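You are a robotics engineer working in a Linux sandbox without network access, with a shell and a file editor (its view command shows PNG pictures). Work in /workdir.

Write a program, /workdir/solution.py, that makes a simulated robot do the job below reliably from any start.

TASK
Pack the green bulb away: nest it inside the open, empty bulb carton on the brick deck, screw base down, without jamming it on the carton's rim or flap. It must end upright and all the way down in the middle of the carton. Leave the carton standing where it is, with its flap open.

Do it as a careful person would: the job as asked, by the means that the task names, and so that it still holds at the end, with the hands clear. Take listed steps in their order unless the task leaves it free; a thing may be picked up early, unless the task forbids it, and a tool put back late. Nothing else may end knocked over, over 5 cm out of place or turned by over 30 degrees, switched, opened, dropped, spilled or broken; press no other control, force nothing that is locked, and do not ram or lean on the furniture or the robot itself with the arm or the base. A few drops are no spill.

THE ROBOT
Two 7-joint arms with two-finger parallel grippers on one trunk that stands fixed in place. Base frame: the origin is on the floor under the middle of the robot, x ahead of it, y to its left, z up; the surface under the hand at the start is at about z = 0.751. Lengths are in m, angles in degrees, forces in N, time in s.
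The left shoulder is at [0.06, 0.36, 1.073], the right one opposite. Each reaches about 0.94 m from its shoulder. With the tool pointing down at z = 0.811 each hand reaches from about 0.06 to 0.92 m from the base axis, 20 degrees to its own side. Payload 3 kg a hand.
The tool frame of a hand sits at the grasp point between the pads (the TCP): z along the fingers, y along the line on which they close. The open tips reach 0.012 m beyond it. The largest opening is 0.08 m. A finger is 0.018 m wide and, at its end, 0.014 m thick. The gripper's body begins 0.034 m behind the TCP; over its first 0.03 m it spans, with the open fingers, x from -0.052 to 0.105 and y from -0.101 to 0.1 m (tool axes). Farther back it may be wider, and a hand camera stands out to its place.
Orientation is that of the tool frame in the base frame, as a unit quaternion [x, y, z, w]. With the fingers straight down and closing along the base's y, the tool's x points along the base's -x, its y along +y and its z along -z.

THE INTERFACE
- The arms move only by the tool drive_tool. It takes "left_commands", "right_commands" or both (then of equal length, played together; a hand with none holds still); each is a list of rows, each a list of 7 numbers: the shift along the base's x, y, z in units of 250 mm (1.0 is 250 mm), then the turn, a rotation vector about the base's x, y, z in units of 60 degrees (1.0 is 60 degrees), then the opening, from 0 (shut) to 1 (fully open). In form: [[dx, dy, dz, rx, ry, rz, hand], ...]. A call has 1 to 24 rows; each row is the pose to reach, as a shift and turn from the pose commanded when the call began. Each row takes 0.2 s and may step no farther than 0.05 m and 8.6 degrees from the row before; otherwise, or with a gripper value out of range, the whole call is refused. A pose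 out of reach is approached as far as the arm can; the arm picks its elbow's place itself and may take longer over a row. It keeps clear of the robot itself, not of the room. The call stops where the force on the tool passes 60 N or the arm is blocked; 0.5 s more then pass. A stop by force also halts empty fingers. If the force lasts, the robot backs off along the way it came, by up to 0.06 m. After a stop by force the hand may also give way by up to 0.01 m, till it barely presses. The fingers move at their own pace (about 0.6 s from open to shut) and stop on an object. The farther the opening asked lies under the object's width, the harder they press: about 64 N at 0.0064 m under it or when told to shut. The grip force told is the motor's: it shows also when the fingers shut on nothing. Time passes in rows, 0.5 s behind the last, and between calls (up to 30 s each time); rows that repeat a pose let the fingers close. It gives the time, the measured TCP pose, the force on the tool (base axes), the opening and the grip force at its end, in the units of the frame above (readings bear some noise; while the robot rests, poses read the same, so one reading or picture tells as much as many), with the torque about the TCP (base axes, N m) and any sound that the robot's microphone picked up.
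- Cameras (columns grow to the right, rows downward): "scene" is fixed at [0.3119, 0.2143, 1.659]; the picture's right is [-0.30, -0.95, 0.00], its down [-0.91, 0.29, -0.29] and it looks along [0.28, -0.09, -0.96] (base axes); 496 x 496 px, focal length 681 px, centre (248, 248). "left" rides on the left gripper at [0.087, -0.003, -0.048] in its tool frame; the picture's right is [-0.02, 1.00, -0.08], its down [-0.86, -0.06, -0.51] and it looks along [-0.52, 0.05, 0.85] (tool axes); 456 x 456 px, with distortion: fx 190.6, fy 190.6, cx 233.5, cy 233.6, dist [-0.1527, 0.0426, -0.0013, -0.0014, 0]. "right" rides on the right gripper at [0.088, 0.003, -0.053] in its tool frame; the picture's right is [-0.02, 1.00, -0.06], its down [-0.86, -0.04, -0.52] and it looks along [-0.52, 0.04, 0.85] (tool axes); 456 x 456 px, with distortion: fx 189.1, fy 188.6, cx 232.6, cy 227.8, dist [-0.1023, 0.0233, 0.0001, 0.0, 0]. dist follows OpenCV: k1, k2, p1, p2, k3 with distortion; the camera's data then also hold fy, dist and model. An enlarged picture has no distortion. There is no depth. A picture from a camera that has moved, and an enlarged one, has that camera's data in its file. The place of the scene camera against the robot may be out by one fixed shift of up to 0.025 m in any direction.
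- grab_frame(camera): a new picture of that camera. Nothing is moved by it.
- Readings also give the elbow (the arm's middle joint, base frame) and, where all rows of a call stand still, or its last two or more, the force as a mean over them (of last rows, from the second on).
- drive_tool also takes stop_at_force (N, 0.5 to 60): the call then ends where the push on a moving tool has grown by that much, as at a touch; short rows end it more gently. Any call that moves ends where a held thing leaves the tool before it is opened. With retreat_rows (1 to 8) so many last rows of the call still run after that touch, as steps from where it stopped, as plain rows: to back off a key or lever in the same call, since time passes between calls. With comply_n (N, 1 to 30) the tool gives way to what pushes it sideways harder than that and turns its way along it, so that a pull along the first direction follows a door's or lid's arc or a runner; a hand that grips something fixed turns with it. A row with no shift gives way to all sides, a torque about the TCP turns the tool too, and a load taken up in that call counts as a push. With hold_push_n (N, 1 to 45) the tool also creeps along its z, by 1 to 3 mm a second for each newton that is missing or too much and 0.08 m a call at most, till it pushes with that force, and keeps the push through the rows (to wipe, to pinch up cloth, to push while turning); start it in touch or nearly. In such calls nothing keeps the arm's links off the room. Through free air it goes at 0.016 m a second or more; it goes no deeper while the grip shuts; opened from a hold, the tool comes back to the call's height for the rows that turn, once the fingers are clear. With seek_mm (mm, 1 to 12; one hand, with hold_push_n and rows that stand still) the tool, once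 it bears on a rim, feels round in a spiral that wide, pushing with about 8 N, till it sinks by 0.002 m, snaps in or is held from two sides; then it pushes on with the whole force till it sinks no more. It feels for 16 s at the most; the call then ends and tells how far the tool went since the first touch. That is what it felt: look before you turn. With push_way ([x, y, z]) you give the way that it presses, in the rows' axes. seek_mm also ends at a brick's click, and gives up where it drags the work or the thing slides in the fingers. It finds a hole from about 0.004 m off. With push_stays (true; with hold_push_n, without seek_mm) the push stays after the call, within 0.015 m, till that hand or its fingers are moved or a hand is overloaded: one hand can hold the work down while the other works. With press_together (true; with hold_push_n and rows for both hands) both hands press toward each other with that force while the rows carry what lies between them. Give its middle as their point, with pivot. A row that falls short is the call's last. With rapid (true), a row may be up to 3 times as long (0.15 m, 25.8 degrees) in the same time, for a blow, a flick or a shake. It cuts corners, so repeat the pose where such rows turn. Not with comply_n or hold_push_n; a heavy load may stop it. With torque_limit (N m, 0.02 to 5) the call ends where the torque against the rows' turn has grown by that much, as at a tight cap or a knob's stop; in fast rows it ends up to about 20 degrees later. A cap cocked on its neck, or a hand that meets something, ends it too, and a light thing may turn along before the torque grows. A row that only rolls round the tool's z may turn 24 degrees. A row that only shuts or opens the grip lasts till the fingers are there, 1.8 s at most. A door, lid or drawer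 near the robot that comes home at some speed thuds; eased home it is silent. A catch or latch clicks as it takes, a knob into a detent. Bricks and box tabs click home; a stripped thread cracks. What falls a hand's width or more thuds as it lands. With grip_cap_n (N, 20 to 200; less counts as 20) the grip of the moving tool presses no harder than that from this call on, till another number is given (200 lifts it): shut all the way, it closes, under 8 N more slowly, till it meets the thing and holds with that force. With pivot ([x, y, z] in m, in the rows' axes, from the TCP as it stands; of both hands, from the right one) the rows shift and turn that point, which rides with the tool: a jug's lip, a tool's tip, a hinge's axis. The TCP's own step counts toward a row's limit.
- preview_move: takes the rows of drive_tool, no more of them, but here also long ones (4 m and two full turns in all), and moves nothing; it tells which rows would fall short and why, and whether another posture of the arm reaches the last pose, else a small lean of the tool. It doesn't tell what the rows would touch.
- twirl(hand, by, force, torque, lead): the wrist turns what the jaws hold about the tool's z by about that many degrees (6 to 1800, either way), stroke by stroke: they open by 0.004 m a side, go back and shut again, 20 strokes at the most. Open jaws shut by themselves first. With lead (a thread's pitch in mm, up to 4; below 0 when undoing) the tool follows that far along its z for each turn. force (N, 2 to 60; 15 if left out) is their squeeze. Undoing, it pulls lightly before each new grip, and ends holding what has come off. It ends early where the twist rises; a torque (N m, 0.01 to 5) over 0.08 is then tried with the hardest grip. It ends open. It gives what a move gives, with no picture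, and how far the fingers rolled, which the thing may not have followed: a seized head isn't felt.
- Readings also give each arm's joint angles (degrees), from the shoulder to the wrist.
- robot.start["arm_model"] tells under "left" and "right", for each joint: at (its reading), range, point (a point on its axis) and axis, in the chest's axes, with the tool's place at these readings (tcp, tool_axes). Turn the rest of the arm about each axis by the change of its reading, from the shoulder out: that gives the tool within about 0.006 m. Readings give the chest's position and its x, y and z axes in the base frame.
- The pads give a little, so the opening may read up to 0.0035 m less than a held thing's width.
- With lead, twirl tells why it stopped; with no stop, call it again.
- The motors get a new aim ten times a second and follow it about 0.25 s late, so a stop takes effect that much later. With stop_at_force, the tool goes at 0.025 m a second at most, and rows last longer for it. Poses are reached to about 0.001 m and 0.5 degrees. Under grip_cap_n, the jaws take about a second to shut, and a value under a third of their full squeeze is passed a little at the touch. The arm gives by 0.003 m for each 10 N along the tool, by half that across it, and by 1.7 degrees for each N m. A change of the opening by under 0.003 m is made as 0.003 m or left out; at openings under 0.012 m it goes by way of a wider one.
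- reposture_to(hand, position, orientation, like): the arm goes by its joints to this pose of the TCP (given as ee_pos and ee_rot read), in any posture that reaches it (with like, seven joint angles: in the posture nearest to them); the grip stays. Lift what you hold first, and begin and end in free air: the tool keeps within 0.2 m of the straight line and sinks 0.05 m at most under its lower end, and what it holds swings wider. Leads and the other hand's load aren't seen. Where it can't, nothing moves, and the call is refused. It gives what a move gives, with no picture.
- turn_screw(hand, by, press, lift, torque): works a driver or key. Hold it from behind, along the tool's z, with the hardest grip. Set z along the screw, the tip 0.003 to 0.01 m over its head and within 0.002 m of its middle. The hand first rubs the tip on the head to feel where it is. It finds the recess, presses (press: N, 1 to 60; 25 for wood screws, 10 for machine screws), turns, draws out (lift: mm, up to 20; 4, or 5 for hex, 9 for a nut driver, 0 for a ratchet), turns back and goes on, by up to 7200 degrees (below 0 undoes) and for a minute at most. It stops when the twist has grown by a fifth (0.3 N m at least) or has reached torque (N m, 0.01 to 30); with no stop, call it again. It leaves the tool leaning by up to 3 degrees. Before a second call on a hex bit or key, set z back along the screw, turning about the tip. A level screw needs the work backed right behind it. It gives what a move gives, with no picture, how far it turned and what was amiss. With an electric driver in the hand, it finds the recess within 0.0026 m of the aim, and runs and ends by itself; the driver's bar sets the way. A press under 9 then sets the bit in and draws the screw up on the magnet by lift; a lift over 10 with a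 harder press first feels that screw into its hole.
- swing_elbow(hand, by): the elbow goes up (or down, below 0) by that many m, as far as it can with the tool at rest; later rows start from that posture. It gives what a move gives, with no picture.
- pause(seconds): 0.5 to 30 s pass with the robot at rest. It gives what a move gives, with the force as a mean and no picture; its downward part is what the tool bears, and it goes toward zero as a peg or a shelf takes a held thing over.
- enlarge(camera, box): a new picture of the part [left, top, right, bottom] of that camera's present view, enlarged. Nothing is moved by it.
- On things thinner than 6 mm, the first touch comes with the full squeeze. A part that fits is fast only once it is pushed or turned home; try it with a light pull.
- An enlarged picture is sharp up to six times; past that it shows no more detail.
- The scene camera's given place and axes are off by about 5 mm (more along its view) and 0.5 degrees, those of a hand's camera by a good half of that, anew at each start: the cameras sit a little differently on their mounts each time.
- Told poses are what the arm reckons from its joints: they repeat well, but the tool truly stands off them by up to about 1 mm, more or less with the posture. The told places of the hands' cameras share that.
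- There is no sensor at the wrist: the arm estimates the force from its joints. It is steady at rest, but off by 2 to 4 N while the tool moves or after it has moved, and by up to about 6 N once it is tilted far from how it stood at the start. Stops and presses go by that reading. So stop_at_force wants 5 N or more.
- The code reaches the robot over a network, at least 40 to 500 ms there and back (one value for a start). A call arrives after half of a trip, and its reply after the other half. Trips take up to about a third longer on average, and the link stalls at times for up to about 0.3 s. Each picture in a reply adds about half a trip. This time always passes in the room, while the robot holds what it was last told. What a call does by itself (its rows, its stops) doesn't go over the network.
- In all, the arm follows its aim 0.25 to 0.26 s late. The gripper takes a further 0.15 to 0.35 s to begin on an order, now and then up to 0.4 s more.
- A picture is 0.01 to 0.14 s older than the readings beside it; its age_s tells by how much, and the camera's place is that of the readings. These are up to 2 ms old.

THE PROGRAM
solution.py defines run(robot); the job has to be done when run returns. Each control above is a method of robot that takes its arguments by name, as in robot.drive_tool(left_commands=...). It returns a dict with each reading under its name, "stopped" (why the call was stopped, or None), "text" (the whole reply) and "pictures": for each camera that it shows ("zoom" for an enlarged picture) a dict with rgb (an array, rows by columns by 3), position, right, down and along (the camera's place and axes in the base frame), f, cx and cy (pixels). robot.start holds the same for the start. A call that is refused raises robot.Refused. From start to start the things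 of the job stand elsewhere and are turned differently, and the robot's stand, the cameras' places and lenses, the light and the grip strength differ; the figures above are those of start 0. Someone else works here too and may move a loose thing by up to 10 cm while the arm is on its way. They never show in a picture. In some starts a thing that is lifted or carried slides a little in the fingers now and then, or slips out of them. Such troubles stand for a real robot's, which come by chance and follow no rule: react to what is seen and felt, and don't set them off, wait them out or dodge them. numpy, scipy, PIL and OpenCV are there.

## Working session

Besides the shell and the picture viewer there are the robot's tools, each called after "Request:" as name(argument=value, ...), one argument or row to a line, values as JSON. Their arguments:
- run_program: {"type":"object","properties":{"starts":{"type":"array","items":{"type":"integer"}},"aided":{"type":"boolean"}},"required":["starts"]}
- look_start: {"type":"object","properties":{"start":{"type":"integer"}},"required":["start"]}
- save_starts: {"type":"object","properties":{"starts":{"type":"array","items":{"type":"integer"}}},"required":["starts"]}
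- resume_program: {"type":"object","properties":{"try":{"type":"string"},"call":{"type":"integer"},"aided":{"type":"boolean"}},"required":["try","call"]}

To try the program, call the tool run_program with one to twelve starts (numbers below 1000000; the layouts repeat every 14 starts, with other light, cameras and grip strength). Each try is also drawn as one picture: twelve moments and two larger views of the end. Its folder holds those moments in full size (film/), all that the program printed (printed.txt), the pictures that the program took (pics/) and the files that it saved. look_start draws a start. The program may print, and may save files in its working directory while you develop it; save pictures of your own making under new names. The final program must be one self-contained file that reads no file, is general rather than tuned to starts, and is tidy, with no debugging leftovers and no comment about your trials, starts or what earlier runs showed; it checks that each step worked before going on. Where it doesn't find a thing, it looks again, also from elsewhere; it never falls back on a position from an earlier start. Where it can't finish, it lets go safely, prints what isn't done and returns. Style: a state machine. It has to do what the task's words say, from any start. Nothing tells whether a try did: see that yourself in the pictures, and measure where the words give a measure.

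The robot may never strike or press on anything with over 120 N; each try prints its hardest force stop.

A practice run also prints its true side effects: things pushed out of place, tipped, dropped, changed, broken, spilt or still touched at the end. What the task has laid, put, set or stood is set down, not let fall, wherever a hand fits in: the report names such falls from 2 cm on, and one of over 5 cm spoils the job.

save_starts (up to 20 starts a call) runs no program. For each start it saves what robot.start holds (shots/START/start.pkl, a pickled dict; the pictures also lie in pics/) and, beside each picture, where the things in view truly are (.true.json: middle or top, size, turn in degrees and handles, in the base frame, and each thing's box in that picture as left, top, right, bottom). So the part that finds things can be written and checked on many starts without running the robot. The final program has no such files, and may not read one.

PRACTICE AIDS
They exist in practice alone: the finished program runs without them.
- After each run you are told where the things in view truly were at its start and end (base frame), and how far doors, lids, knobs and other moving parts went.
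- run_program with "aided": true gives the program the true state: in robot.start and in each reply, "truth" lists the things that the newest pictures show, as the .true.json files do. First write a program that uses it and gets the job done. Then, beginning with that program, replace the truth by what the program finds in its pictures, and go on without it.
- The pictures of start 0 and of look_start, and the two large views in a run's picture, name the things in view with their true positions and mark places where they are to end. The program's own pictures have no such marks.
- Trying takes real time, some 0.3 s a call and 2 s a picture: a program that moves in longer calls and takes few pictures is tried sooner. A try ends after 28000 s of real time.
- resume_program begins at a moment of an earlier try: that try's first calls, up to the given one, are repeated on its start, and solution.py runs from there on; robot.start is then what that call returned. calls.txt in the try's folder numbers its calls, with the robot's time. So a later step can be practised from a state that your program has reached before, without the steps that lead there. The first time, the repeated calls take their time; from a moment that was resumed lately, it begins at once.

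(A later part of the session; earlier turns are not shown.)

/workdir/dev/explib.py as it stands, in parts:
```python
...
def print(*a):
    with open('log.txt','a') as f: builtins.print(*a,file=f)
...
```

```bash
cd /workdir/dev; sed -n 420,830p sol.py
```

```text
    """(score, carton) for the square openings that the picture shows at the rim's height, best first."""
    xs, ys = np.arange(low[0], high[0], cell), np.arange(low[1], high[1], cell)
    plane = np.stack([*np.meshgrid(xs, ys), np.full((len(ys), len(xs)), rim)], -1)
    pixels = view.project(plane)
    blur = max(0.3, 0.4 * cell * view.focal[0] / abs(view.origin[2] - rim))
    top = cv2.remap(cv2.GaussianBlur(view.rgb, (0, 0), blur), np.float32(pixels), None, cv2.INTER_LINEAR,
                    borderMode=cv2.BORDER_REPLICATE)
    seen = np.float32(view.shows(pixels))
    gx, gy = (cv2.Scharr(top, -1, *order, scale=1 / 16) for order in ((1, 0), (0, 1)))
    xx, xy, yy = (gx * gx).sum(2), (gx * gy).sum(2), (gy * gy).sum(2)

    def sides(angle, across, along):
        c, s, _ = heading(angle) * half / cell
        size = int(half / cell)
        line = np.zeros((2 * size + 1,) * 2, np.float32)
        for t in np.linspace(-0.85, 0.85, 4 * size):
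            line[round(size + t * c), round(size - t * s)] += 0.25 / size
        lines = cv2.dilate(cv2.filter2D(edge_share(across, along) * seen, -1, line), np.ones((3, 3), np.uint8))
        return [cv2.warpAffine(lines, np.float32([[1, 0, k * c], [0, 1, k * s]]), lines.shape[::-1]) for k in (-1, 1)]

    angles = np.arange(0.0, 90.0, 5.0)
    squares = []
    for angle in angles:
        c, s, _ = np.float32(heading(angle))
        ahead = np.sqrt(np.abs(c * c * xx + 2 * c * s * xy + s * s * yy))
        aside = np.sqrt(np.abs(s * s * xx - 2 * c * s * xy + c * c * yy))
        squares.append(np.prod(np.array(sides(angle, ahead, aside) + sides(angle + 90, aside, ahead)) + 0.03, 0))
    best = cv2.GaussianBlur(np.max(squares, 0), (0, 0), 1.0)
    peaks = np.argwhere((best == cv2.dilate(best, np.ones((7, 7), np.uint8))) & (best > 0.2 ** 4))
    found = []
    for row, column in sorted(peaks, key=lambda p: -best[p[0], p[1]])[:12]:
        angle = angles[np.argmax([square[row, column] for square in squares])]
        for quarter in range(4):
            carton = Carton(plane[row, column].copy(), angle + 90.0 * quarter, half)
            found.append((np.sqrt(best[row, column]) * carton_likeness(view, carton), carton))
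    return sorted(found, key=lambda item: -item[0])


def rim_steps(view, carton, slack, held):
    """For each side of the opening that shows past the held bulb: its number, points along it, shifts
    across it, and how clearly a bright rim gives way to a darker inside at each point and shift."""
    reach = round(slack / RIM_CELL) + 2
    for side, (a, b) in enumerate(carton.rim_edges()):
        points = np.linspace(a, b, 48)[4:-4]
        seen = view.shows(view.project(points), 6.0)
        if held is not None:
            seen &= ~held.hides(view.origin, points)
        if seen.sum() >= 12:
            shifts = np.outer(np.arange(-reach, reach + 1) * RIM_CELL, unit(carton.centre - (a + b) / 2))
            light = np.log(view.sample(view.project(points[seen, None] + shifts)).mean(2) + 40.0)
            rim, inside = light[:, :-4], np.maximum.accumulate(light[:, :3:-1], axis=1)[:, ::-1]
            steps = np.clip(rim - inside, 0.0, 0.5) * np.exp(3.0 * (rim - light.max()))
            yield side, points[seen], shifts[2:-2], steps


def trace_rim(view, carton, held=None):
    """For each side of the opening that shows near the given carton's: (its number, sights along it)."""
    # Opposite sides are first placed together, so that print and shadows are not taken for the rim.
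    pairs = {}
    for side, _, shifts, steps in rim_steps(view, carton, 0.016, held):
        support = np.median(cv2.blur(cv2.dilate(steps, np.ones((1, 9), np.uint8)), (9, 1)), 0) + 0.01
        other = pairs[side % 2][0][::-1] if side % 2 in pairs else 1.0
        pairs[side % 2] = support * other * np.exp(-(shifts ** 2).sum(1) / 0.02 ** 2), shifts
    shift = sum(shifts[support.argmax()] for support, shifts in pairs.values())

    found = []
    for side, points, shifts, steps in rim_steps(view, replace(carton, centre=carton.centre + shift), 0.003, held):
        shares = np.linalg.norm(points - points[0], axis=1) / np.linalg.norm(points[-1] - points[0])
        first, last = np.meshgrid(*[np.arange(len(shifts))] * 2)
        lines = np.rint(first.reshape(-1, 1) * (1 - shares) + last.reshape(-1, 1) * shares).astype(int)
        along = steps[np.arange(len(points)), lines]
        means = np.sqrt(along).mean(1)
        if np.percentile(along[means.argmax()], 30) > 0.015:
            edge = points + shifts[lines[means > 0.98 * means.max()]].mean(0)
            found.append((side, view.sights(view.project(edge[::3]))))
    return found


def fit_carton(guess, traces, height=0.0, size=0.0, calibrate=False):
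    """Fits the carton to rim traces; height and size tell how unsure the guess is in these."""
    def build(x):
        return Carton(guess.centre + x[:3] * [0.01, 0.01, height], guess.yaw + 5.0 * x[3],
                      guess.half * (1.0 + size * x[4]))

    return fit_shape(build, 5, traces, calibrate)


# ---------------------------------------------------------------- moving

@dataclass(frozen=True)
class Pose:
    """A tool pose. Without yaw the camera is on the robot's side; pitch raises the camera."""
    place: np.ndarray
    yaw: float = 0.0
    pitch: float = 0.0
    roll: float = 0.0

    @staticmethod
    def from_turn(place, turn, near_yaw):
        yaw, pitch, roll = (turn * FINGERS_DOWN.inv()).as_euler("ZYX", degrees=True)
        return Pose(np.asarray(place, float), near_yaw + wrapped(yaw - near_yaw), pitch, roll)

    @cached_property
    def turn(self):
        return Rotation.from_euler("ZYX", self.angles, degrees=True) * FINGERS_DOWN

    @property
    def angles(self):
        return np.array([self.yaw, self.pitch, self.roll])

    def to_base(self, points):
        return self.place + self.turn.apply(points)

    def to_tool(self, points):
        return self.turn.apply(points - self.place, inverse=True)

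    def shifted(self, shift):
        return replace(self, place=self.place + shift)

    def backed(self, length):
        return replace(self, place=self.to_base([0.0, 0.0, -length]))

    def raised_to(self, height):
        return self.shifted(max(height - self.place[2], 0.0) * UP)

    def bringing(self, point, target):
        """The pose shifted so that a point of the tool frame comes onto the target."""
        return self.shifted(target - self.to_base(point))

    def towards(self, other, share):
        angles = self.angles + share * (other.angles - self.angles)
        return Pose(self.place + share * (other.place - self.place), *angles)

    def steps_to(self, other, step, turn_step):
        angle = np.degrees((other.turn * self.turn.inv()).magnitude())
        return max(np.linalg.norm(other.place - self.place) / step, angle / turn_step)


def clearance(pose, balls, deck):
    """The least gap from the open gripper to the deck and to rows of (x, y, z, radius)."""
    centres = pose.to_tool(balls[:, :3])
    gaps = []
    for box in (BODY_BOX, FINGERS_BOX):
        outside = np.maximum(box[0] - centres, centres - box[1])
        distances = np.linalg.norm(np.maximum(outside, 0.0), axis=1) + np.minimum(outside.max(1), 0.0)
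        gaps += [*(distances - balls[:, 3]), pose.to_base(list(product(*box.T)))[:, 2].min() - deck]
    return min(gaps)


class Arm:
    """One arm with its gripper and camera."""

    def __init__(self, robot, name):
        self.robot, self.name = robot, name
        self.mirror = np.array([1.0, 1.0 if name == "left" else -1.0, 1.0])
        self.shoulder = robot.start["chest position"] + SHOULDER * self.mirror
        self.reading = robot.start
        self.yaw = 0.0      # counted on through whole turns
        self.opening = 1.0
        self.mount = None   # of the camera, once it is calibrated
        self.lens = None    # the camera in the tool frame

    @property
    def pose(self):
        turn = Rotation.from_quat(self.reading[f"{self.name}_ee_rot"])
        return Pose.from_turn(self.reading[f"{self.name}_ee_pos"], turn, self.yaw)

    @property
    def width(self):
        return self.reading[f"{self.name}_gripper_width"]

    def azimuth(self, place):
        return bearing(place - self.shoulder)

    def easiest_yaw(self, place):
        return self.azimuth(place) - 45.0 * self.mirror[1]

    def posed(self, place, yaw, pitch):
        """That pose, with the yaw counted the way round that the wrist can turn."""
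        return Pose(place, self.easiest_yaw(place) + wrapped(yaw - self.easiest_yaw(place)), pitch)

    def stretch(self, pose):
        x, y, z = pose.to_tool(self.shoulder)
        return np.hypot(z + WRIST_BEHIND, np.hypot(x, y) - WRIST_ASIDE)

    def strain(self, pose):
        """Near 0 for an easy pose, near 1 at a limit of the arm, infinite past it."""
        twist = abs(pose.yaw - self.easiest_yaw(pose.place)) / YAW_RANGE
        spare = LONGEST_STRETCH - self.stretch(pose)
        return twist ** 6 + np.exp(-spare / 0.015) if twist <= 1.0 and spare >= 0.0 else np.inf

    def drawn_in(self, pose):
        """The pose, brought nearer to the shoulder if it is out of reach."""
        excess = max(self.stretch(pose) - LONGEST_STRETCH - 0.005, 0.0)
        return pose.shifted(-1.15 * excess * heading(self.azimuth(pose.place)))

    def sighting(self, target, point, yaw, pitch):
        """A pose that has the target at that point of the tool frame, leaning back as the reach demands."""
        easiest = self.easiest_yaw(target)
        upright = Pose(target, easiest + np.clip(wrapped(yaw - easiest), 15 - YAW_RANGE, YAW_RANGE - 15), pitch)
        for lean in range(0, 44, 4):
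            leaning = Rotation.from_rotvec(np.radians(lean) * heading(self.azimuth(target) - 90))
            pose = Pose.from_turn(target, leaning * upright.turn, upright.yaw).bringing(point, target)
            if self.stretch(pose) < LONGEST_STRETCH - 0.01:
                break
        return pose

    def route(self, start, goal, step, turn_step):
        """Evenly spaced poses on the straight way, both ends included."""
        shares = np.linspace(0.0, 1.0, 41)
        poses = [start] + [self.drawn_in(start.towards(goal, share)) for share in shares[1:]]
        rows = np.cumsum([0.0] + [a.steps_to(b, step, turn_step) + 1e-9 for a, b in zip(poses, poses[1:])])
        marks = np.interp(np.linspace(0.0, rows[-1], int(rows[-1]) + 2), rows, np.arange(len(poses)))
        return [poses[int(mark)].towards(poses[int(np.ceil(mark))], mark % 1) for mark in marks]

    def rows(self, poses):
        here = self.pose
        rows = [[*(pose.place - here.place) / 0.25, *np.degrees((pose.turn * here.turn.inv()).as_rotvec()) / 60,
                 self.opening] for pose in poses]
        return {f"{self.name}_commands": np.array(rows).tolist()}

    def can_follow(self, stops):
        stops = [self.pose] + stops
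        poses = [pose for a, b in zip(stops, stops[1:]) for pose in self.route(a, b, 0.3, 70.0)[1:]]
        return f"{self.name} hand would fall short" not in self.robot.preview_move(**self.rows(poses[:24]))

    def move(self, goal, step=FAST, **options):
        """Goes straight to the pose, easing in and out. Tells whether it got there."""
        poses = self.route(self.pose, goal, step, TURN_STEP)
        for first in range(0, len(poses) - 1, 20):
            leg = poses[first:first + 21]
            eased = [leg[0].towards(leg[1], 0.35), *leg[1:-1], leg[-1].towards(leg[-2], 0.35), leg[-1]]
            self.reading = self.robot.drive_tool(**self.rows(eased), **options)
            self.yaw = leg[-1].yaw
            if self.reading["stopped"] or self.pose.steps_to(leg[-1], 0.006, 3.0) > 1.0:
                self.settle()
                return False
        return self.pose.steps_to(goal, 0.006, 3.0) <= 1.0

    def travel(self, goal, height, step=FAST):
        """Goes to the pose by way of the free air at that height or above. Tells whether it got there."""
        for stop in (self.pose.raised_to(height), goal.raised_to(height), goal):
            stop = self.drawn_in(stop)
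            there = self.pose.steps_to(stop, 0.002, 1.0) < 1.0 and abs(stop.yaw - self.pose.yaw) < 180.0
            if not there and not self.move(stop, step):
                return False
        return True

    def settle(self):
        self.reading = self.robot.pause(seconds=SETTLING_TIME)

    def set_opening(self, width):
        self.opening = min(width / FULL_OPENING, 1.0)
        self.reading = self.robot.drive_tool(**self.rows([self.pose] * 4), grip_cap_n=GRIP_FORCE)

    def look(self):
        picture = self.robot.grab_frame(camera=self.name)["pictures"][self.name]
        if self.lens is None:
            self.lens = View(picture)
            self.lens.origin = self.pose.to_tool(self.lens.origin)
            self.lens.axes = self.pose.turn.as_matrix().T @ self.lens.axes
        return View(picture, self.mount)

    def look_closely(self, centres, radius):
        """An enlarged view of all that is within the radius of these places, taken once the arm is at rest."""
        self.settle()
        if self.lens is None:
            self.look()
        around = radius * np.concatenate([self.lens.axes.T, -self.lens.axes.T])
        pixels = self.lens.project(np.concatenate([self.pose.to_tool(centre) + around for centre in centres]))
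        low, high = np.clip([pixels.min(0), pixels.max(0)], 0, self.lens.size)
        half = np.clip((high - low).max() / 2, 38, self.lens.size.min() / 2)
        middle = np.clip((low + high) / 2, half, self.lens.size - half)
        box = [int(edge) for edge in (*middle - half, *middle + half)]
        return View(self.robot.enlarge(camera=self.name, box=box)["pictures"]["zoom"], self.mount)


# ---------------------------------------------------------------- the job

class State(Enum):
    FIND_BULB = auto()
    MEASURE_BULB = auto()
    FIND_CARTON = auto()
    MEASURE_CARTON = auto()
    PLAN = auto()
    APPROACH = auto()
    GRIP = auto()
    CARRY = auto()
    NEST = auto()
    RELEASE = auto()
    VERIFY = auto()
    SET_DOWN = auto()
    GIVE_UP = auto()
    DONE = auto()


@dataclass
class Hold:
    """How an arm holds the bulb, or is going to. The bulbs are given in its tool frame."""
    arm: Arm
    bulb: Bulb
    for_carton: bool            # otherwise the bulb is first set down somewhere else
    lay_at: Pose = None         # where it is laid down again, if it cannot be stood up with this hold
    as_gripped: Bulb = None
    first_look: Bulb = None
    tries: int = 0              # to get it into the carton

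    @property
    def pitch(self):
        """Of the tool, when the bulb hangs upright."""
        return np.degrees(np.arctan2(self.bulb.axis[0], -self.bulb.axis[2]))


def bulb_in_tool(bulb, pose):
    return replace(bulb, centre=pose.to_tool(bulb.centre), axis=pose.turn.apply(bulb.axis, inverse=True))


def bulb_in_base(bulb, pose):
    return replace(bulb, centre=pose.to_base(bulb.centre), axis=pose.turn.apply(bulb.axis))


def grasp_of(arm, bulb, yaw, pitch, for_carton):
    """The pose in which the fingers close on the globe, and the hold that they then have."""
    fall_from_tcp = CARTON_RIM_SHARE * bulb.crown + TIP_LENGTH
    depth = np.clip(fall_from_tcp - LONGEST_FALL, *SHALLOW_GRIPS) if for_carton else DEEP_GRIP
    pose = arm.posed(bulb.centre, yaw, pitch).bringing([0.0, 0.0, depth], bulb.centre)
    return pose, Hold(arm, bulb_in_tool(bulb, pose), for_carton)


def room_at(place, balls):
    return (flat_distance(balls[:, :3], place) - balls[:, 3]).min()


def cheapest(options):
    return sorted((option for option in options if np.isfinite(option[0])), key=lambda option: option[0])


class Job:
    """The state machine: each state is the method of its name and returns the next state."""

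    def __init__(self, robot):
        self.robot = robot
        self.arms = [Arm(robot, name) for name in HANDS]
        self.start_height = min(arm.pose.place[2] for arm in self.arms)
        self.arm = None             # the one at work; the other is parked
        self.views = []             # wide pictures of the deck as it is now
        self.bulb_lead = None       # where the globe seems to be
        self.carton_lead = None
        self.bulb_misses, self.carton_misses = [], []
        self.bulb = None            # as it last stood or lay on the deck
        self.carton = None
        self.carton_confirmed = False  # by a second measurement with the bulb in hand
        self.deck = None
        self.grasp = None           # the planned (pose, hold)
        self.hold = None
        self.trouble = "the bulb is not in the carton"

    def run(self):
        state, visits = State.FIND_BULB, Counter()
        while state not in (State.DONE, State.GIVE_UP):
            visits[state] += 1
            if visits[state] > MOST_VISITS:
                state = self.fail(f"the step {state.name} keeps being needed again")
                continue
            try:
                state = getattr(self, state.name.lower())()
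            except self.robot.Refused as refusal:
                state = self.fail(f"the robot refused a call in step {state.name}: {refusal}")
        if state is State.GIVE_UP:
            self.give_up()
        else:
            print("Done: the green bulb is down in the middle of the carton.")

    def fail(self, trouble):
        self.trouble = trouble
        return State.GIVE_UP

    # ------------------------------------------------------------ shared by the states

    @property
    def globe_level(self):
        return self.deck + self.bulb.foot

    @property
    def rim_level(self):
        return self.globe_level + CARTON_RIM_SHARE * self.bulb.crown

    @property
    def free_height(self):
        """The height at which the working hand, with what it holds, passes over everything on the deck."""
        if self.bulb is None:
            return self.start_height if self.bulb_lead is None else self.bulb_lead[2] + 0.15
        flap_top = self.rim_level + 1.3 * self.bulb.radius
        return flap_top + 0.03 + (self.bulb.foot if self.held_bulb() else 0.015)

    def held_bulb(self):
        """The bulb where it hangs in the working hand, or None."""
        return bulb_in_base(self.hold.bulb, self.arm.pose) if self.hold and self.hold.arm is self.arm else None

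    def lost_bulb(self):
        """Whether the fingers have shut further than the globe lets them; the hold is then forgotten."""
        if self.hold and abs(self.hold.arm.width - 2 * self.bulb.radius + 0.003) > 0.008:
            self.bulb_lead = np.append(self.hold.arm.pose.place[:2], self.bulb.centre[2])
            self.hold.arm.set_opening(FULL_OPENING)
            self.hold = None
            return True
        return False

    def engage(self, arm):
        """Makes this arm the working one, after parking the other out of its way."""
        if arm is not self.arm:
```

```bash
cd /workdir/dev; sed -n 830,1242p sol.py
```

```text
        if arm is not self.arm:
            self.arm = next(other for other in self.arms if other is not arm)
            parked = Pose(PARKING * self.arm.mirror).raised_to(max(self.start_height, self.free_height))
            self.arm.travel(parked, self.free_height)
            self.arm = arm
        return arm

    def arm_for(self, place):
        """The working arm if it reaches that place with ease, else the nearer one."""
        if self.arm and self.arm.stretch(Pose(place)) < LONGEST_STRETCH - 0.02:
            return self.arm
        return self.engage(min(self.arms, key=lambda arm: arm.stretch(Pose(place))))

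    def sight(self, target, point, yaw, pitch):
        self.arm.travel(self.arm.sighting(target, point, yaw, pitch).raised_to(self.free_height), self.free_height)

    def scene_view(self):
        return View(self.robot.grab_frame(camera="scene")["pictures"]["scene"])

    def lookouts(self, near):
        """Fresh sets of pictures: from where the hands are, round a likely place, then along the whole deck."""
        yield [arm.look() for arm in self.arms] + [self.scene_view()]
        level = self.start_height - FAR_SIGHT[2] if self.bulb is None else self.globe_level
        spots = [] if near is None else [(near[0] + ahead, near[1]) for ahead in (0.0, -0.09, 0.09)]
        spots += [(x, y) for y in (0.3, 0.0, -0.3) for x in (0.55, 0.72)]
        for x, y in spots:
            target = np.array([x, y, level])
            arm = self.arm_for(target)
            self.sight(target, FAR_SIGHT, arm.azimuth(target), 0.0)
            yield [arm.look(), self.scene_view()]

    def obstacles(self):
        """Rows of (x, y, z, radius) for the carton's top and, wherever steep pictures show it, the red bulb."""
        balls = [[*point, 0.0] for point in self.carton.top_points()]
        for view in self.views:
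            for _, rough in spot_globes(view, RED):
                place = view.at_level(rough, self.globe_level)
                if (tilt_of(unit(view.origin - rough)) < 60.0 and np.linalg.norm(place - rough) < 0.1
                        and flat_distance(place, self.bulb.centre) > 1.6 * self.bulb.radius):
                    balls.append([*place, self.bulb.radius])
        return np.array(balls)

    def cost(self, arm, pose, balls):
        """How awkward a pose is for the arm and how close it comes to things."""
        strain = arm.strain(pose)
        gap = clearance(pose, balls, self.deck) if np.isfinite(strain) else 0.0
        return strain + 3.0 * np.exp(-gap / 0.006) if gap > -0.004 else np.inf

    def grasps(self, arm, bulb, for_carton, balls):
        """(cost, pose, hold) for the ways to take the bulb by its globe."""
        if bulb.lying:
            crown = bearing(bulb.axis)
            ways = [(crown, pitch) for pitch in (35, 42)] + [(crown + 180, pitch) for pitch in (-22, -12, 0)]
        else:
            ways = product(range(0, 360, 15), (0, -10, 10, -20, 20))
        grasps = [grasp_of(arm, bulb, yaw, pitch, for_carton) for yaw, pitch in ways]
        return cheapest((self.cost(arm, pose, balls) + abs(hold.pitch) / 12, pose, hold) for pose, hold in grasps)

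    def nestings(self, hold, balls):
        """(cost, pose) for letting go over the carton: fingers beside the flap, camera opposite it."""
        if abs(hold.pitch) > 30.0:
            return []
        beyond_rim = balls[flat_distance(balls[:, :3], self.carton.centre) > 1.9 * self.carton.half]
        pitch = np.radians(abs(hold.pitch))
        height = self.carton.centre[2] + TIP_GAP + TIP_LENGTH * np.cos(pitch) + TIP_HALF_WIDTH * np.sin(pitch)
        options = []
        for skew in (0, -15, 15, -30, 30):
            pose = hold.arm.posed(self.carton.centre, self.carton.yaw + skew, hold.pitch)
            pose = pose.bringing(hold.bulb.centre, self.carton.centre)
            pose = pose.shifted((height - pose.place[2]) * UP)
            options.append((self.cost(hold.arm, pose, beyond_rim) + (skew / 35) ** 2, pose))
        return cheapest(options)

    def restings(self, hold, spot, balls):
        """(cost, pose) for standing the held bulb with its globe at that spot."""
        poses = [hold.arm.posed(spot, yaw, hold.pitch).bringing(hold.bulb.centre, spot) for yaw in range(0, 360, 15)]
        return cheapest((self.cost(hold.arm, pose, balls), pose) for pose in poses)

    def direct_ways(self, arms, bulb, balls):
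        """(cost, grasp pose, hold, final pose) for taking a standing bulb straight into the carton."""
        options = []
        for arm in arms:
            nestings = {}
            for cost, pose, hold in self.grasps(arm, bulb, True, balls):
                if pose.pitch not in nestings:
                    nestings[pose.pitch] = self.nestings(hold, balls)
                options += [(cost + more + abs(end.yaw - pose.yaw) / 300, pose, hold, end)
                            for more, end in nestings[pose.pitch]]
        return cheapest(options)

    def free_spots(self, balls):
        """Places for the standing bulb's globe: from where it was on towards the carton, and to the sides."""
        count = 2 + int(flat_distance(self.bulb.centre, self.carton.centre) / 0.04)
        line = np.linspace(self.bulb.centre, self.carton.centre, count)
        spots = [np.append(point[:2], self.globe_level) for point in line]
        spots += [spots[0] + [0.0, aside, 0.0] for aside in (-0.04, 0.04, -0.08, 0.08)]
        return [spot for spot in spots if room_at(spot, balls) > 1.6 * self.bulb.radius]

    def stopovers(self, balls):
        """(cost, spot) for the free spots from which the bulb can go straight into the carton."""
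        options = []
        for spot in self.free_spots(balls):
            ways = self.direct_ways(self.arms, replace(self.bulb, centre=spot, axis=UP), balls)
            options += [(way[0] + 2.0 * flat_distance(spot, self.bulb.centre), spot) for way in ways[:1]]
        return options

    def detours(self, arms, balls):
        """(cost, grasp pose, hold, final pose) for first standing the bulb at a stopover."""
        stopovers, options = self.stopovers(balls), []
        for arm in arms:
            best_by_pitch = {grasp[1].pitch: grasp for grasp in self.grasps(arm, self.bulb, False, balls)[::-1]}
            for (cost, pose, hold), (onward, spot) in product(best_by_pitch.values(), stopovers):
                options += [(cost + more + onward, pose, hold, end)
                            for more, end in self.restings(hold, spot, balls)[:1]]
        return cheapest(options)

    def turnings(self, arms, balls):
        """(cost, grasp pose, hold, final pose) for first laying a lying bulb so that it can be stood up."""
        grasps = [grasp_of(arm, self.bulb, bearing(self.bulb.axis) + side + skew, pitch, False)
                  for arm, side, skew, pitch in product(arms, (0, 180), (0, -15, 15, -30, 30), (-22, -12, 0, 18, 35))]
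        grasps = cheapest((self.cost(hold.arm, pose, balls), pose, hold) for pose, hold in grasps)
        options = []
        for (_, pose, hold), spot, yaw in product(grasps[:1], self.free_spots(balls), range(0, 360, 30)):
            spot = np.append(spot[:2], self.bulb.centre[2])
            end = hold.arm.posed(spot, yaw, pose.pitch).bringing(hold.bulb.centre, spot)
            laid = bulb_in_base(hold.bulb, end)
            cost = self.cost(hold.arm, end, balls) + 2.0 * flat_distance(spot, self.bulb.centre)
            if room_at(laid.screw_base, balls) > laid.radius:
                options += [(cost + onward[0], pose, replace(hold, lay_at=end), end)
                            for onward in self.grasps(hold.arm, laid, False, balls)[:1]]
        return cheapest(options)

    def ways(self, arms, balls):
        """Ways to go on with the bulb, the most direct ones first."""
        if not self.bulb.lying:
            yield from self.direct_ways(arms, self.bulb, balls)[:60:6]
        yield from self.detours(arms, balls)[:10]
        if self.bulb.lying:
            yield from self.turnings(arms, balls)[:10]

    def resting_pose(self):
        """The best pose for standing the held bulb on the deck; failing that, the one it was picked up in."""
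        balls = self.obstacles()
        spots = self.stopovers(balls) + [(100.0, spot) for spot in self.free_spots(balls)]
        options = cheapest((cost + onward, pose) for onward, spot in spots
                           for cost, pose in self.restings(self.hold, spot, balls)[:2])
        in_reach = (pose for _, pose in options[:12] if self.arm.can_follow([pose.shifted(0.12 * UP), pose]))
        return next(in_reach, self.grasp[0])

    def see_bulb(self, view, expected, place):
        """The bulb as one close view shows it near the expected place, or None."""
        traces = [(view, trace_glass(view, expected.centre))]
        if traces[0][1] is None:
            return None
        bulb, _ = fit_bulb(expected, traces, place)
        return bulb if agreement(bulb, traces).min() > 0.3 else None

    def cartons_near(self, view, place):
        return spot_cartons(view, self.rim_level, CARTON_HALF_SHARE * self.bulb.radius, place - 0.17, place + 0.17)

    def see_carton(self, view, expected):
        """The carton as one close view shows it near the expected place, or None."""
        traces = [(view, trace_rim(view, expected, self.held_bulb()))]
        sides = len(traces[0][1])
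        if sides < 2:
            return None
        carton, _ = fit_carton(expected, traces, size=0.01)
        convincing = sides > 2 or flat_distance(carton.centre, expected.centre) < 0.002
        return replace(carton, half=expected.half) if convincing and agreement(carton, traces).min() > 0.6 else None

    def follow_hold(self, view):
        """Notes how far the bulb has slid and swung in the fingers since the first look at it there."""
        hold, pose = self.hold, self.arm.pose
        seen = self.see_bulb(view, self.held_bulb(), 0.003)
        if seen is None:
            return
        hinge = pose.turn.apply([0.0, 1.0, 0.0])
        seen.axis = Rotation.from_rotvec(np.radians(swing_about(hinge, view, seen)) * hinge).apply(seen.axis)
        seen = bulb_in_tool(seen, pose)
        hold.first_look = hold.first_look or seen
        slide = seen.centre - hold.first_look.centre
        swing = turn_between(hold.first_look.axis, seen.axis)
        hold.bulb = replace(hold.as_gripped, centre=hold.as_gripped.centre + slide * (abs(slide) > SLIDE_NOISE))
        if np.degrees(swing.magnitude()) > SWING_NOISE:
            hold.bulb.axis = swing.apply(hold.bulb.axis)

    def withdraw(self, length):
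        self.arm.move(self.arm.pose.backed(length), STEADY)

    # ------------------------------------------------------------ the states

    def find_bulb(self):
        self.views = []
        for views in self.lookouts(self.bulb_lead):
            self.views += views
            for place in locate_globes(views):
                if sum(flat_distance(place, miss) < 0.05 for miss in self.bulb_misses) < 2:
                    self.bulb_lead = place
                    return State.MEASURE_BULB
        return self.fail("the green bulb is nowhere to be seen")

    def measure_bulb(self):
        self.bulb_misses.append(self.bulb_lead)
        arm = self.arm_for(self.bulb_lead)
        self.sight(self.bulb_lead, FAR_SIGHT, arm.azimuth(self.bulb_lead), 0.0)
        wide = arm.look()
        self.views.append(wide)
        spots = [place for _, place in spot_globes(wide) if flat_distance(place, self.bulb_lead) < 0.16]
        if not spots:
            return State.FIND_BULB
        if self.carton and flat_distance(wide.at_level(spots[0], self.globe_level), self.carton.centre) < 0.025:
            return State.VERIFY

        bulb, traces = Bulb(spots[0], UP, USUAL_RADIUS), []
        viewpoints = (FAR_SIGHT, 0, 0), (NEAR_SIGHT, 0, 5), (NEAR_SIGHT, 60, -20), (NEAR_SIGHT, -60, -20)
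        for point, turn, pitch in viewpoints:
            self.sight(bulb.centre, point, arm.azimuth(bulb.centre) + turn, pitch)
            view = arm.look_closely([bulb.centre], 0.07)
            traces.append((view, trace_glass(view, bulb.centre)))
            if traces[-1][1] is None:
                return State.FIND_BULB
            bulb, _ = fit_bulb(bulb, traces[-1:], 0.02)
            self.bulb_lead = bulb.centre
        for _ in range(2):
            bulb, mount = fit_bulb(bulb, traces, 0.03, 0.1 * bulb.lying, 0.1, calibrate=True)
            fitted, bulb = bulb, likeliest_stance(bulb, traces)
        if agreement(fitted, traces, lenient=len(self.bulb_misses) > 1).min() < 0.6:
            return State.FIND_BULB

        self.bulb, arm.mount, self.bulb_lead, self.bulb_misses = fitted, mount, fitted.centre, []
        self.deck = fitted.centre[2] - (fitted.radius if fitted.lying else fitted.foot)
        return State.MEASURE_CARTON if self.carton_lead else State.FIND_CARTON

    def find_carton(self):
        half = CARTON_HALF_SHARE * self.bulb.radius
        at_hand = [] if self.carton_misses else [self.views]
        leads = []
        for count, views in enumerate(chain(at_hand, self.lookouts(self.carton and self.carton.centre))):
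            for view in views:
                for score, carton in spot_cartons(view, self.rim_level, half, ROOM_LOW, ROOM_HIGH):
                    misses = sum(flat_distance(carton.centre, miss) < 0.04 for miss in self.carton_misses)
                    leads.append((score / 2 ** misses, carton))
            score, carton = max(leads, key=lambda lead: lead[0], default=(0.0, None))
            if score > 0.14 - 0.012 * count:
                self.carton_lead = carton
                return State.MEASURE_CARTON
        return self.fail("the open carton is nowhere to be seen")

    def measure_carton(self):
        lead, self.carton_lead = self.carton_lead, None
        self.carton_misses.append(lead.centre)
        arm = self.arm_for(lead.centre)
        ahead = arm.azimuth(lead.centre)
        across_flap = wrapped(2 * (lead.yaw + 90 - ahead)) / 2
        self.sight(lead.centre, NEAR_SIGHT, ahead + across_flap, 5.0)
        self.views.append(arm.look())
        found = self.cartons_near(self.views[-1], lead.centre)
        if self.lost_bulb():
            return State.FIND_BULB
        if not found or found[0][0] < 0.1:
            return State.FIND_CARTON

        carton, views = found[0][1], []
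        side = np.copysign(60.0, across_flap)
        for turn, pitch in ((across_flap, 5), (side, -20), (-side, -20)):
            self.sight(carton.centre, NEAR_SIGHT, ahead + turn, pitch)
            views.append((arm.look_closely([carton.centre], 0.06), self.held_bulb()))
        if self.lost_bulb():
            return State.FIND_BULB
        for count in (1, 3):
            traces = [(view, trace_rim(view, carton, held)) for view, held in views[:count]]
            if min(len(trace) for _, trace in traces) < 2 or sum(len(trace) for _, trace in traces) < 3 * count:
                return State.FIND_CARTON
            carton, mount = fit_carton(carton, traces, 0.01 * (count > 1), 0.1, arm.mount is None and count > 1)
        views_agree = agreement(carton, traces, lenient=len(self.carton_misses) > 1).min() > 0.6
        if not views_agree or abs(carton.centre[2] - lead.centre[2]) > 0.015:
            return State.FIND_CARTON if self.hold else State.MEASURE_BULB

        self.carton_confirmed = bool(self.hold) and flat_distance(carton.centre, self.carton.centre) < 0.003
        self.carton, self.carton_lead, self.carton_misses = carton, carton, []
        arm.mount = mount if arm.mount is None else arm.mount
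        return State.CARRY if self.hold else State.PLAN

    def plan(self):
        calibrated = [arm for arm in self.arms if arm.mount is not None]
        for _, pose, hold, end in self.ways(calibrated, self.obstacles()):
            self.engage(hold.arm)
            if hold.arm.can_follow([pose.backed(0.1), pose, pose.shifted(0.15 * UP), end.shifted(0.12 * UP), end]):
                self.grasp = pose, hold
                return State.APPROACH
        return self.fail("no hand can take the bulb to the carton without hitting something")

    def approach(self):
        goal, _ = self.grasp
        if not self.arm.travel(goal.backed(0.12), self.free_height):
            return State.FIND_BULB
        planned_gap = min(clearance(goal, self.obstacles(), self.deck), 0.02)
        self.views.append(self.arm.look())
        found = self.cartons_near(self.views[-1], self.bulb.centre)
        if found and found[0][0] > 0.25 and flat_distance(found[0][1].centre, self.carton.centre) > 0.012:
            self.carton_lead = found[0][1]
            return State.MEASURE_CARTON
        if clearance(goal, self.obstacles(), self.deck) < planned_gap - 0.012:
            return State.PLAN
        for back in (0.12, 0.045, 0.0):
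            arrived = back > 0.1 or self.arm.move(goal.backed(back), STEADY, stop_at_force=1.5 * TOUCH_FORCE)
            seen = arrived and self.see_bulb(self.arm.look_closely([self.bulb.centre], 0.06), self.bulb, 0.005)
            if not seen or np.linalg.norm(goal.to_tool(seen.centre)[:2]) > 0.005:
                self.arm.move(goal.backed(0.12), STEADY)
                self.arm.mount = None
                return State.FIND_BULB
        return State.GRIP

    def grip(self):
        _, self.hold = self.grasp
        self.arm.set_opening(0.0)
        if self.lost_bulb():
            self.withdraw(0.1)
            return State.FIND_BULB
        gripped = bulb_in_tool(self.bulb, self.arm.pose)
        self.hold.bulb = self.hold.as_gripped = replace(gripped, centre=gripped.centre * [1.0, 0.0, 1.0])
        self.follow_hold(self.arm.look_closely([self.bulb.centre], 0.06))
        self.arm.move(self.arm.pose.shifted(0.015 * UP), SLOW)
        if self.lost_bulb():
            self.withdraw(0.1)
            return State.FIND_BULB
        return State.CARRY if self.hold.for_carton else State.SET_DOWN

    def carry(self):
        self.hold.tries += 1
        if self.hold.tries > TRIES_PER_HOLD:
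            return State.SET_DOWN
        arm = self.engage(self.hold.arm)
        nestings = self.nestings(self.hold, self.obstacles())
        arrived = nestings and arm.travel(nestings[0][1].raised_to(self.free_height), self.free_height, STEADY)
        if self.lost_bulb():
            return State.FIND_BULB
        return State.NEST if arrived else State.SET_DOWN

    def nest(self):
        arm, balls = self.arm, self.obstacles()
        for above in (self.bulb.foot + 0.01, 0.5 * self.bulb.foot, 0.0):
            view = arm.look_closely([self.held_bulb().centre, self.carton.centre], 0.055)
            carton = self.see_carton(view, self.carton)
            if carton is None and not self.carton_confirmed:
                return State.MEASURE_CARTON
            self.carton = self.carton_lead = carton or self.carton
            self.follow_hold(view)
            nestings = self.nestings(self.hold, balls)
            if not nestings:
                return State.SET_DOWN
            goal = min((pose for _, pose in nestings), key=lambda pose: abs(pose.yaw - arm.pose.yaw))
            goal = goal.shifted(above * UP)
            arm.move(goal, SLOW, stop_at_force=TOUCH_FORCE)
            if self.lost_bulb():
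                return State.VERIFY
            if arm.pose.steps_to(goal, 0.005, 3.0) > 1.0:
                return State.MEASURE_CARTON
        return State.RELEASE

    def release(self):
        self.arm.set_opening(self.arm.width + 0.007)
        if self.arm.width < 2 * self.bulb.radius + 0.001:
            return State.RELEASE
        self.hold = None
        self.arm.move(self.arm.pose.shifted(0.06 * UP), STEADY)
        self.arm.set_opening(FULL_OPENING)
        return State.VERIFY

    def verify(self):
        arm = self.arm_for(self.carton.centre)
        self.bulb_lead = np.append(self.carton.centre[:2], self.globe_level)
        for turn in (0, 70, -70):
            self.sight(self.carton.centre, NEAR_SIGHT, self.carton.yaw + turn, 10.0)
            view = arm.look_closely([self.carton.centre], 0.06)
            if trace_glass(view, self.bulb_lead) is None:
                return State.FIND_BULB
            carton = self.see_carton(view, self.carton)
            bulb = self.see_bulb(view, replace(self.bulb, centre=self.bulb_lead, axis=UP), 0.01)
            if (carton and bulb and flat_distance(bulb.centre, carton.centre) < 0.008
                    and abs(bulb.centre[2] - self.globe_level - 0.002) < 0.012):
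                return State.DONE
        return self.fail("it is not seen to sit all the way down in the middle of the carton")

    def set_down(self):
        """Puts the held bulb on the deck, where it can be taken afresh."""
        arm = self.engage(self.hold.arm)
        goal = self.hold.lay_at or self.resting_pose()
        arrived = arm.travel(goal.shifted(0.02 * UP), self.free_height, STEADY)
        if arrived:
            arm.move(goal.shifted(-0.03 * UP), SLOW / 4, stop_at_force=TOUCH_FORCE)
        if self.lost_bulb():
            return State.FIND_BULB
        if not arrived or arm.pose.place[2] > goal.place[2] + 0.012:
            return State.SET_DOWN
        self.bulb_lead, self.hold = self.held_bulb().centre, None
        arm.set_opening(FULL_OPENING)
        self.withdraw(0.06)
        return State.MEASURE_BULB

    def give_up(self):
        try:
            if self.hold:
                self.set_down()
            if self.arm and not self.hold:
                self.arm.move(self.arm.pose.raised_to(self.free_height), STEADY)
        except self.robot.Refused as refusal:
            print(f"The robot refused to clear its hand: {refusal}")
        print(f"Not done: the green bulb is not packed away, as {self.trouble}.")


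def run(robot):
    Job(robot).run()
```

```bash
cd /workdir; cmp solution.py dev/sol.py && echo same; python3 -m pyflakes solution.py 2>&1 | head; awk 'length>120' solution.py | wc -l; grep -n "truth\|open(\|pickle\|_SCEN\|print(" solution.py
python3 - <<'E'
import ast,re
src=open('/workdir/solution.py').read()
t=ast.parse(src)
names=[]
for n in ast.walk(t):
    if isinstance(n,(ast.FunctionDef,ast.ClassDef)): names.append(n.name)
for n in t.body:
    if isinstance(n,ast.Assign):
        for tg in n.targets:
            for m in ast.walk(tg):
                if isinstance(m,ast.Name): names.append(m.id)
    if isinstance(n,(ast.Import,ast.ImportFrom)):
        names+= [a.asname or a.name for a in n.names]
print([n for n in names if len(re.findall(r'\b'+n+r'\b',src))<2])
E
```

```text
same
python3.13: No module named pyflakes
0
791:            print("Done: the green bulb is down in the middle of the carton.")
1237:            print(f"The robot refused to clear its hand: {refusal}")
1238:        print(f"Not done: the green bulb is not packed away, as {self.trouble}.")
['find_bulb', 'measure_bulb', 'find_carton', 'measure_carton', 'plan', 'approach', 'grip', 'carry', 'nest', 'release', 'verify']
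```

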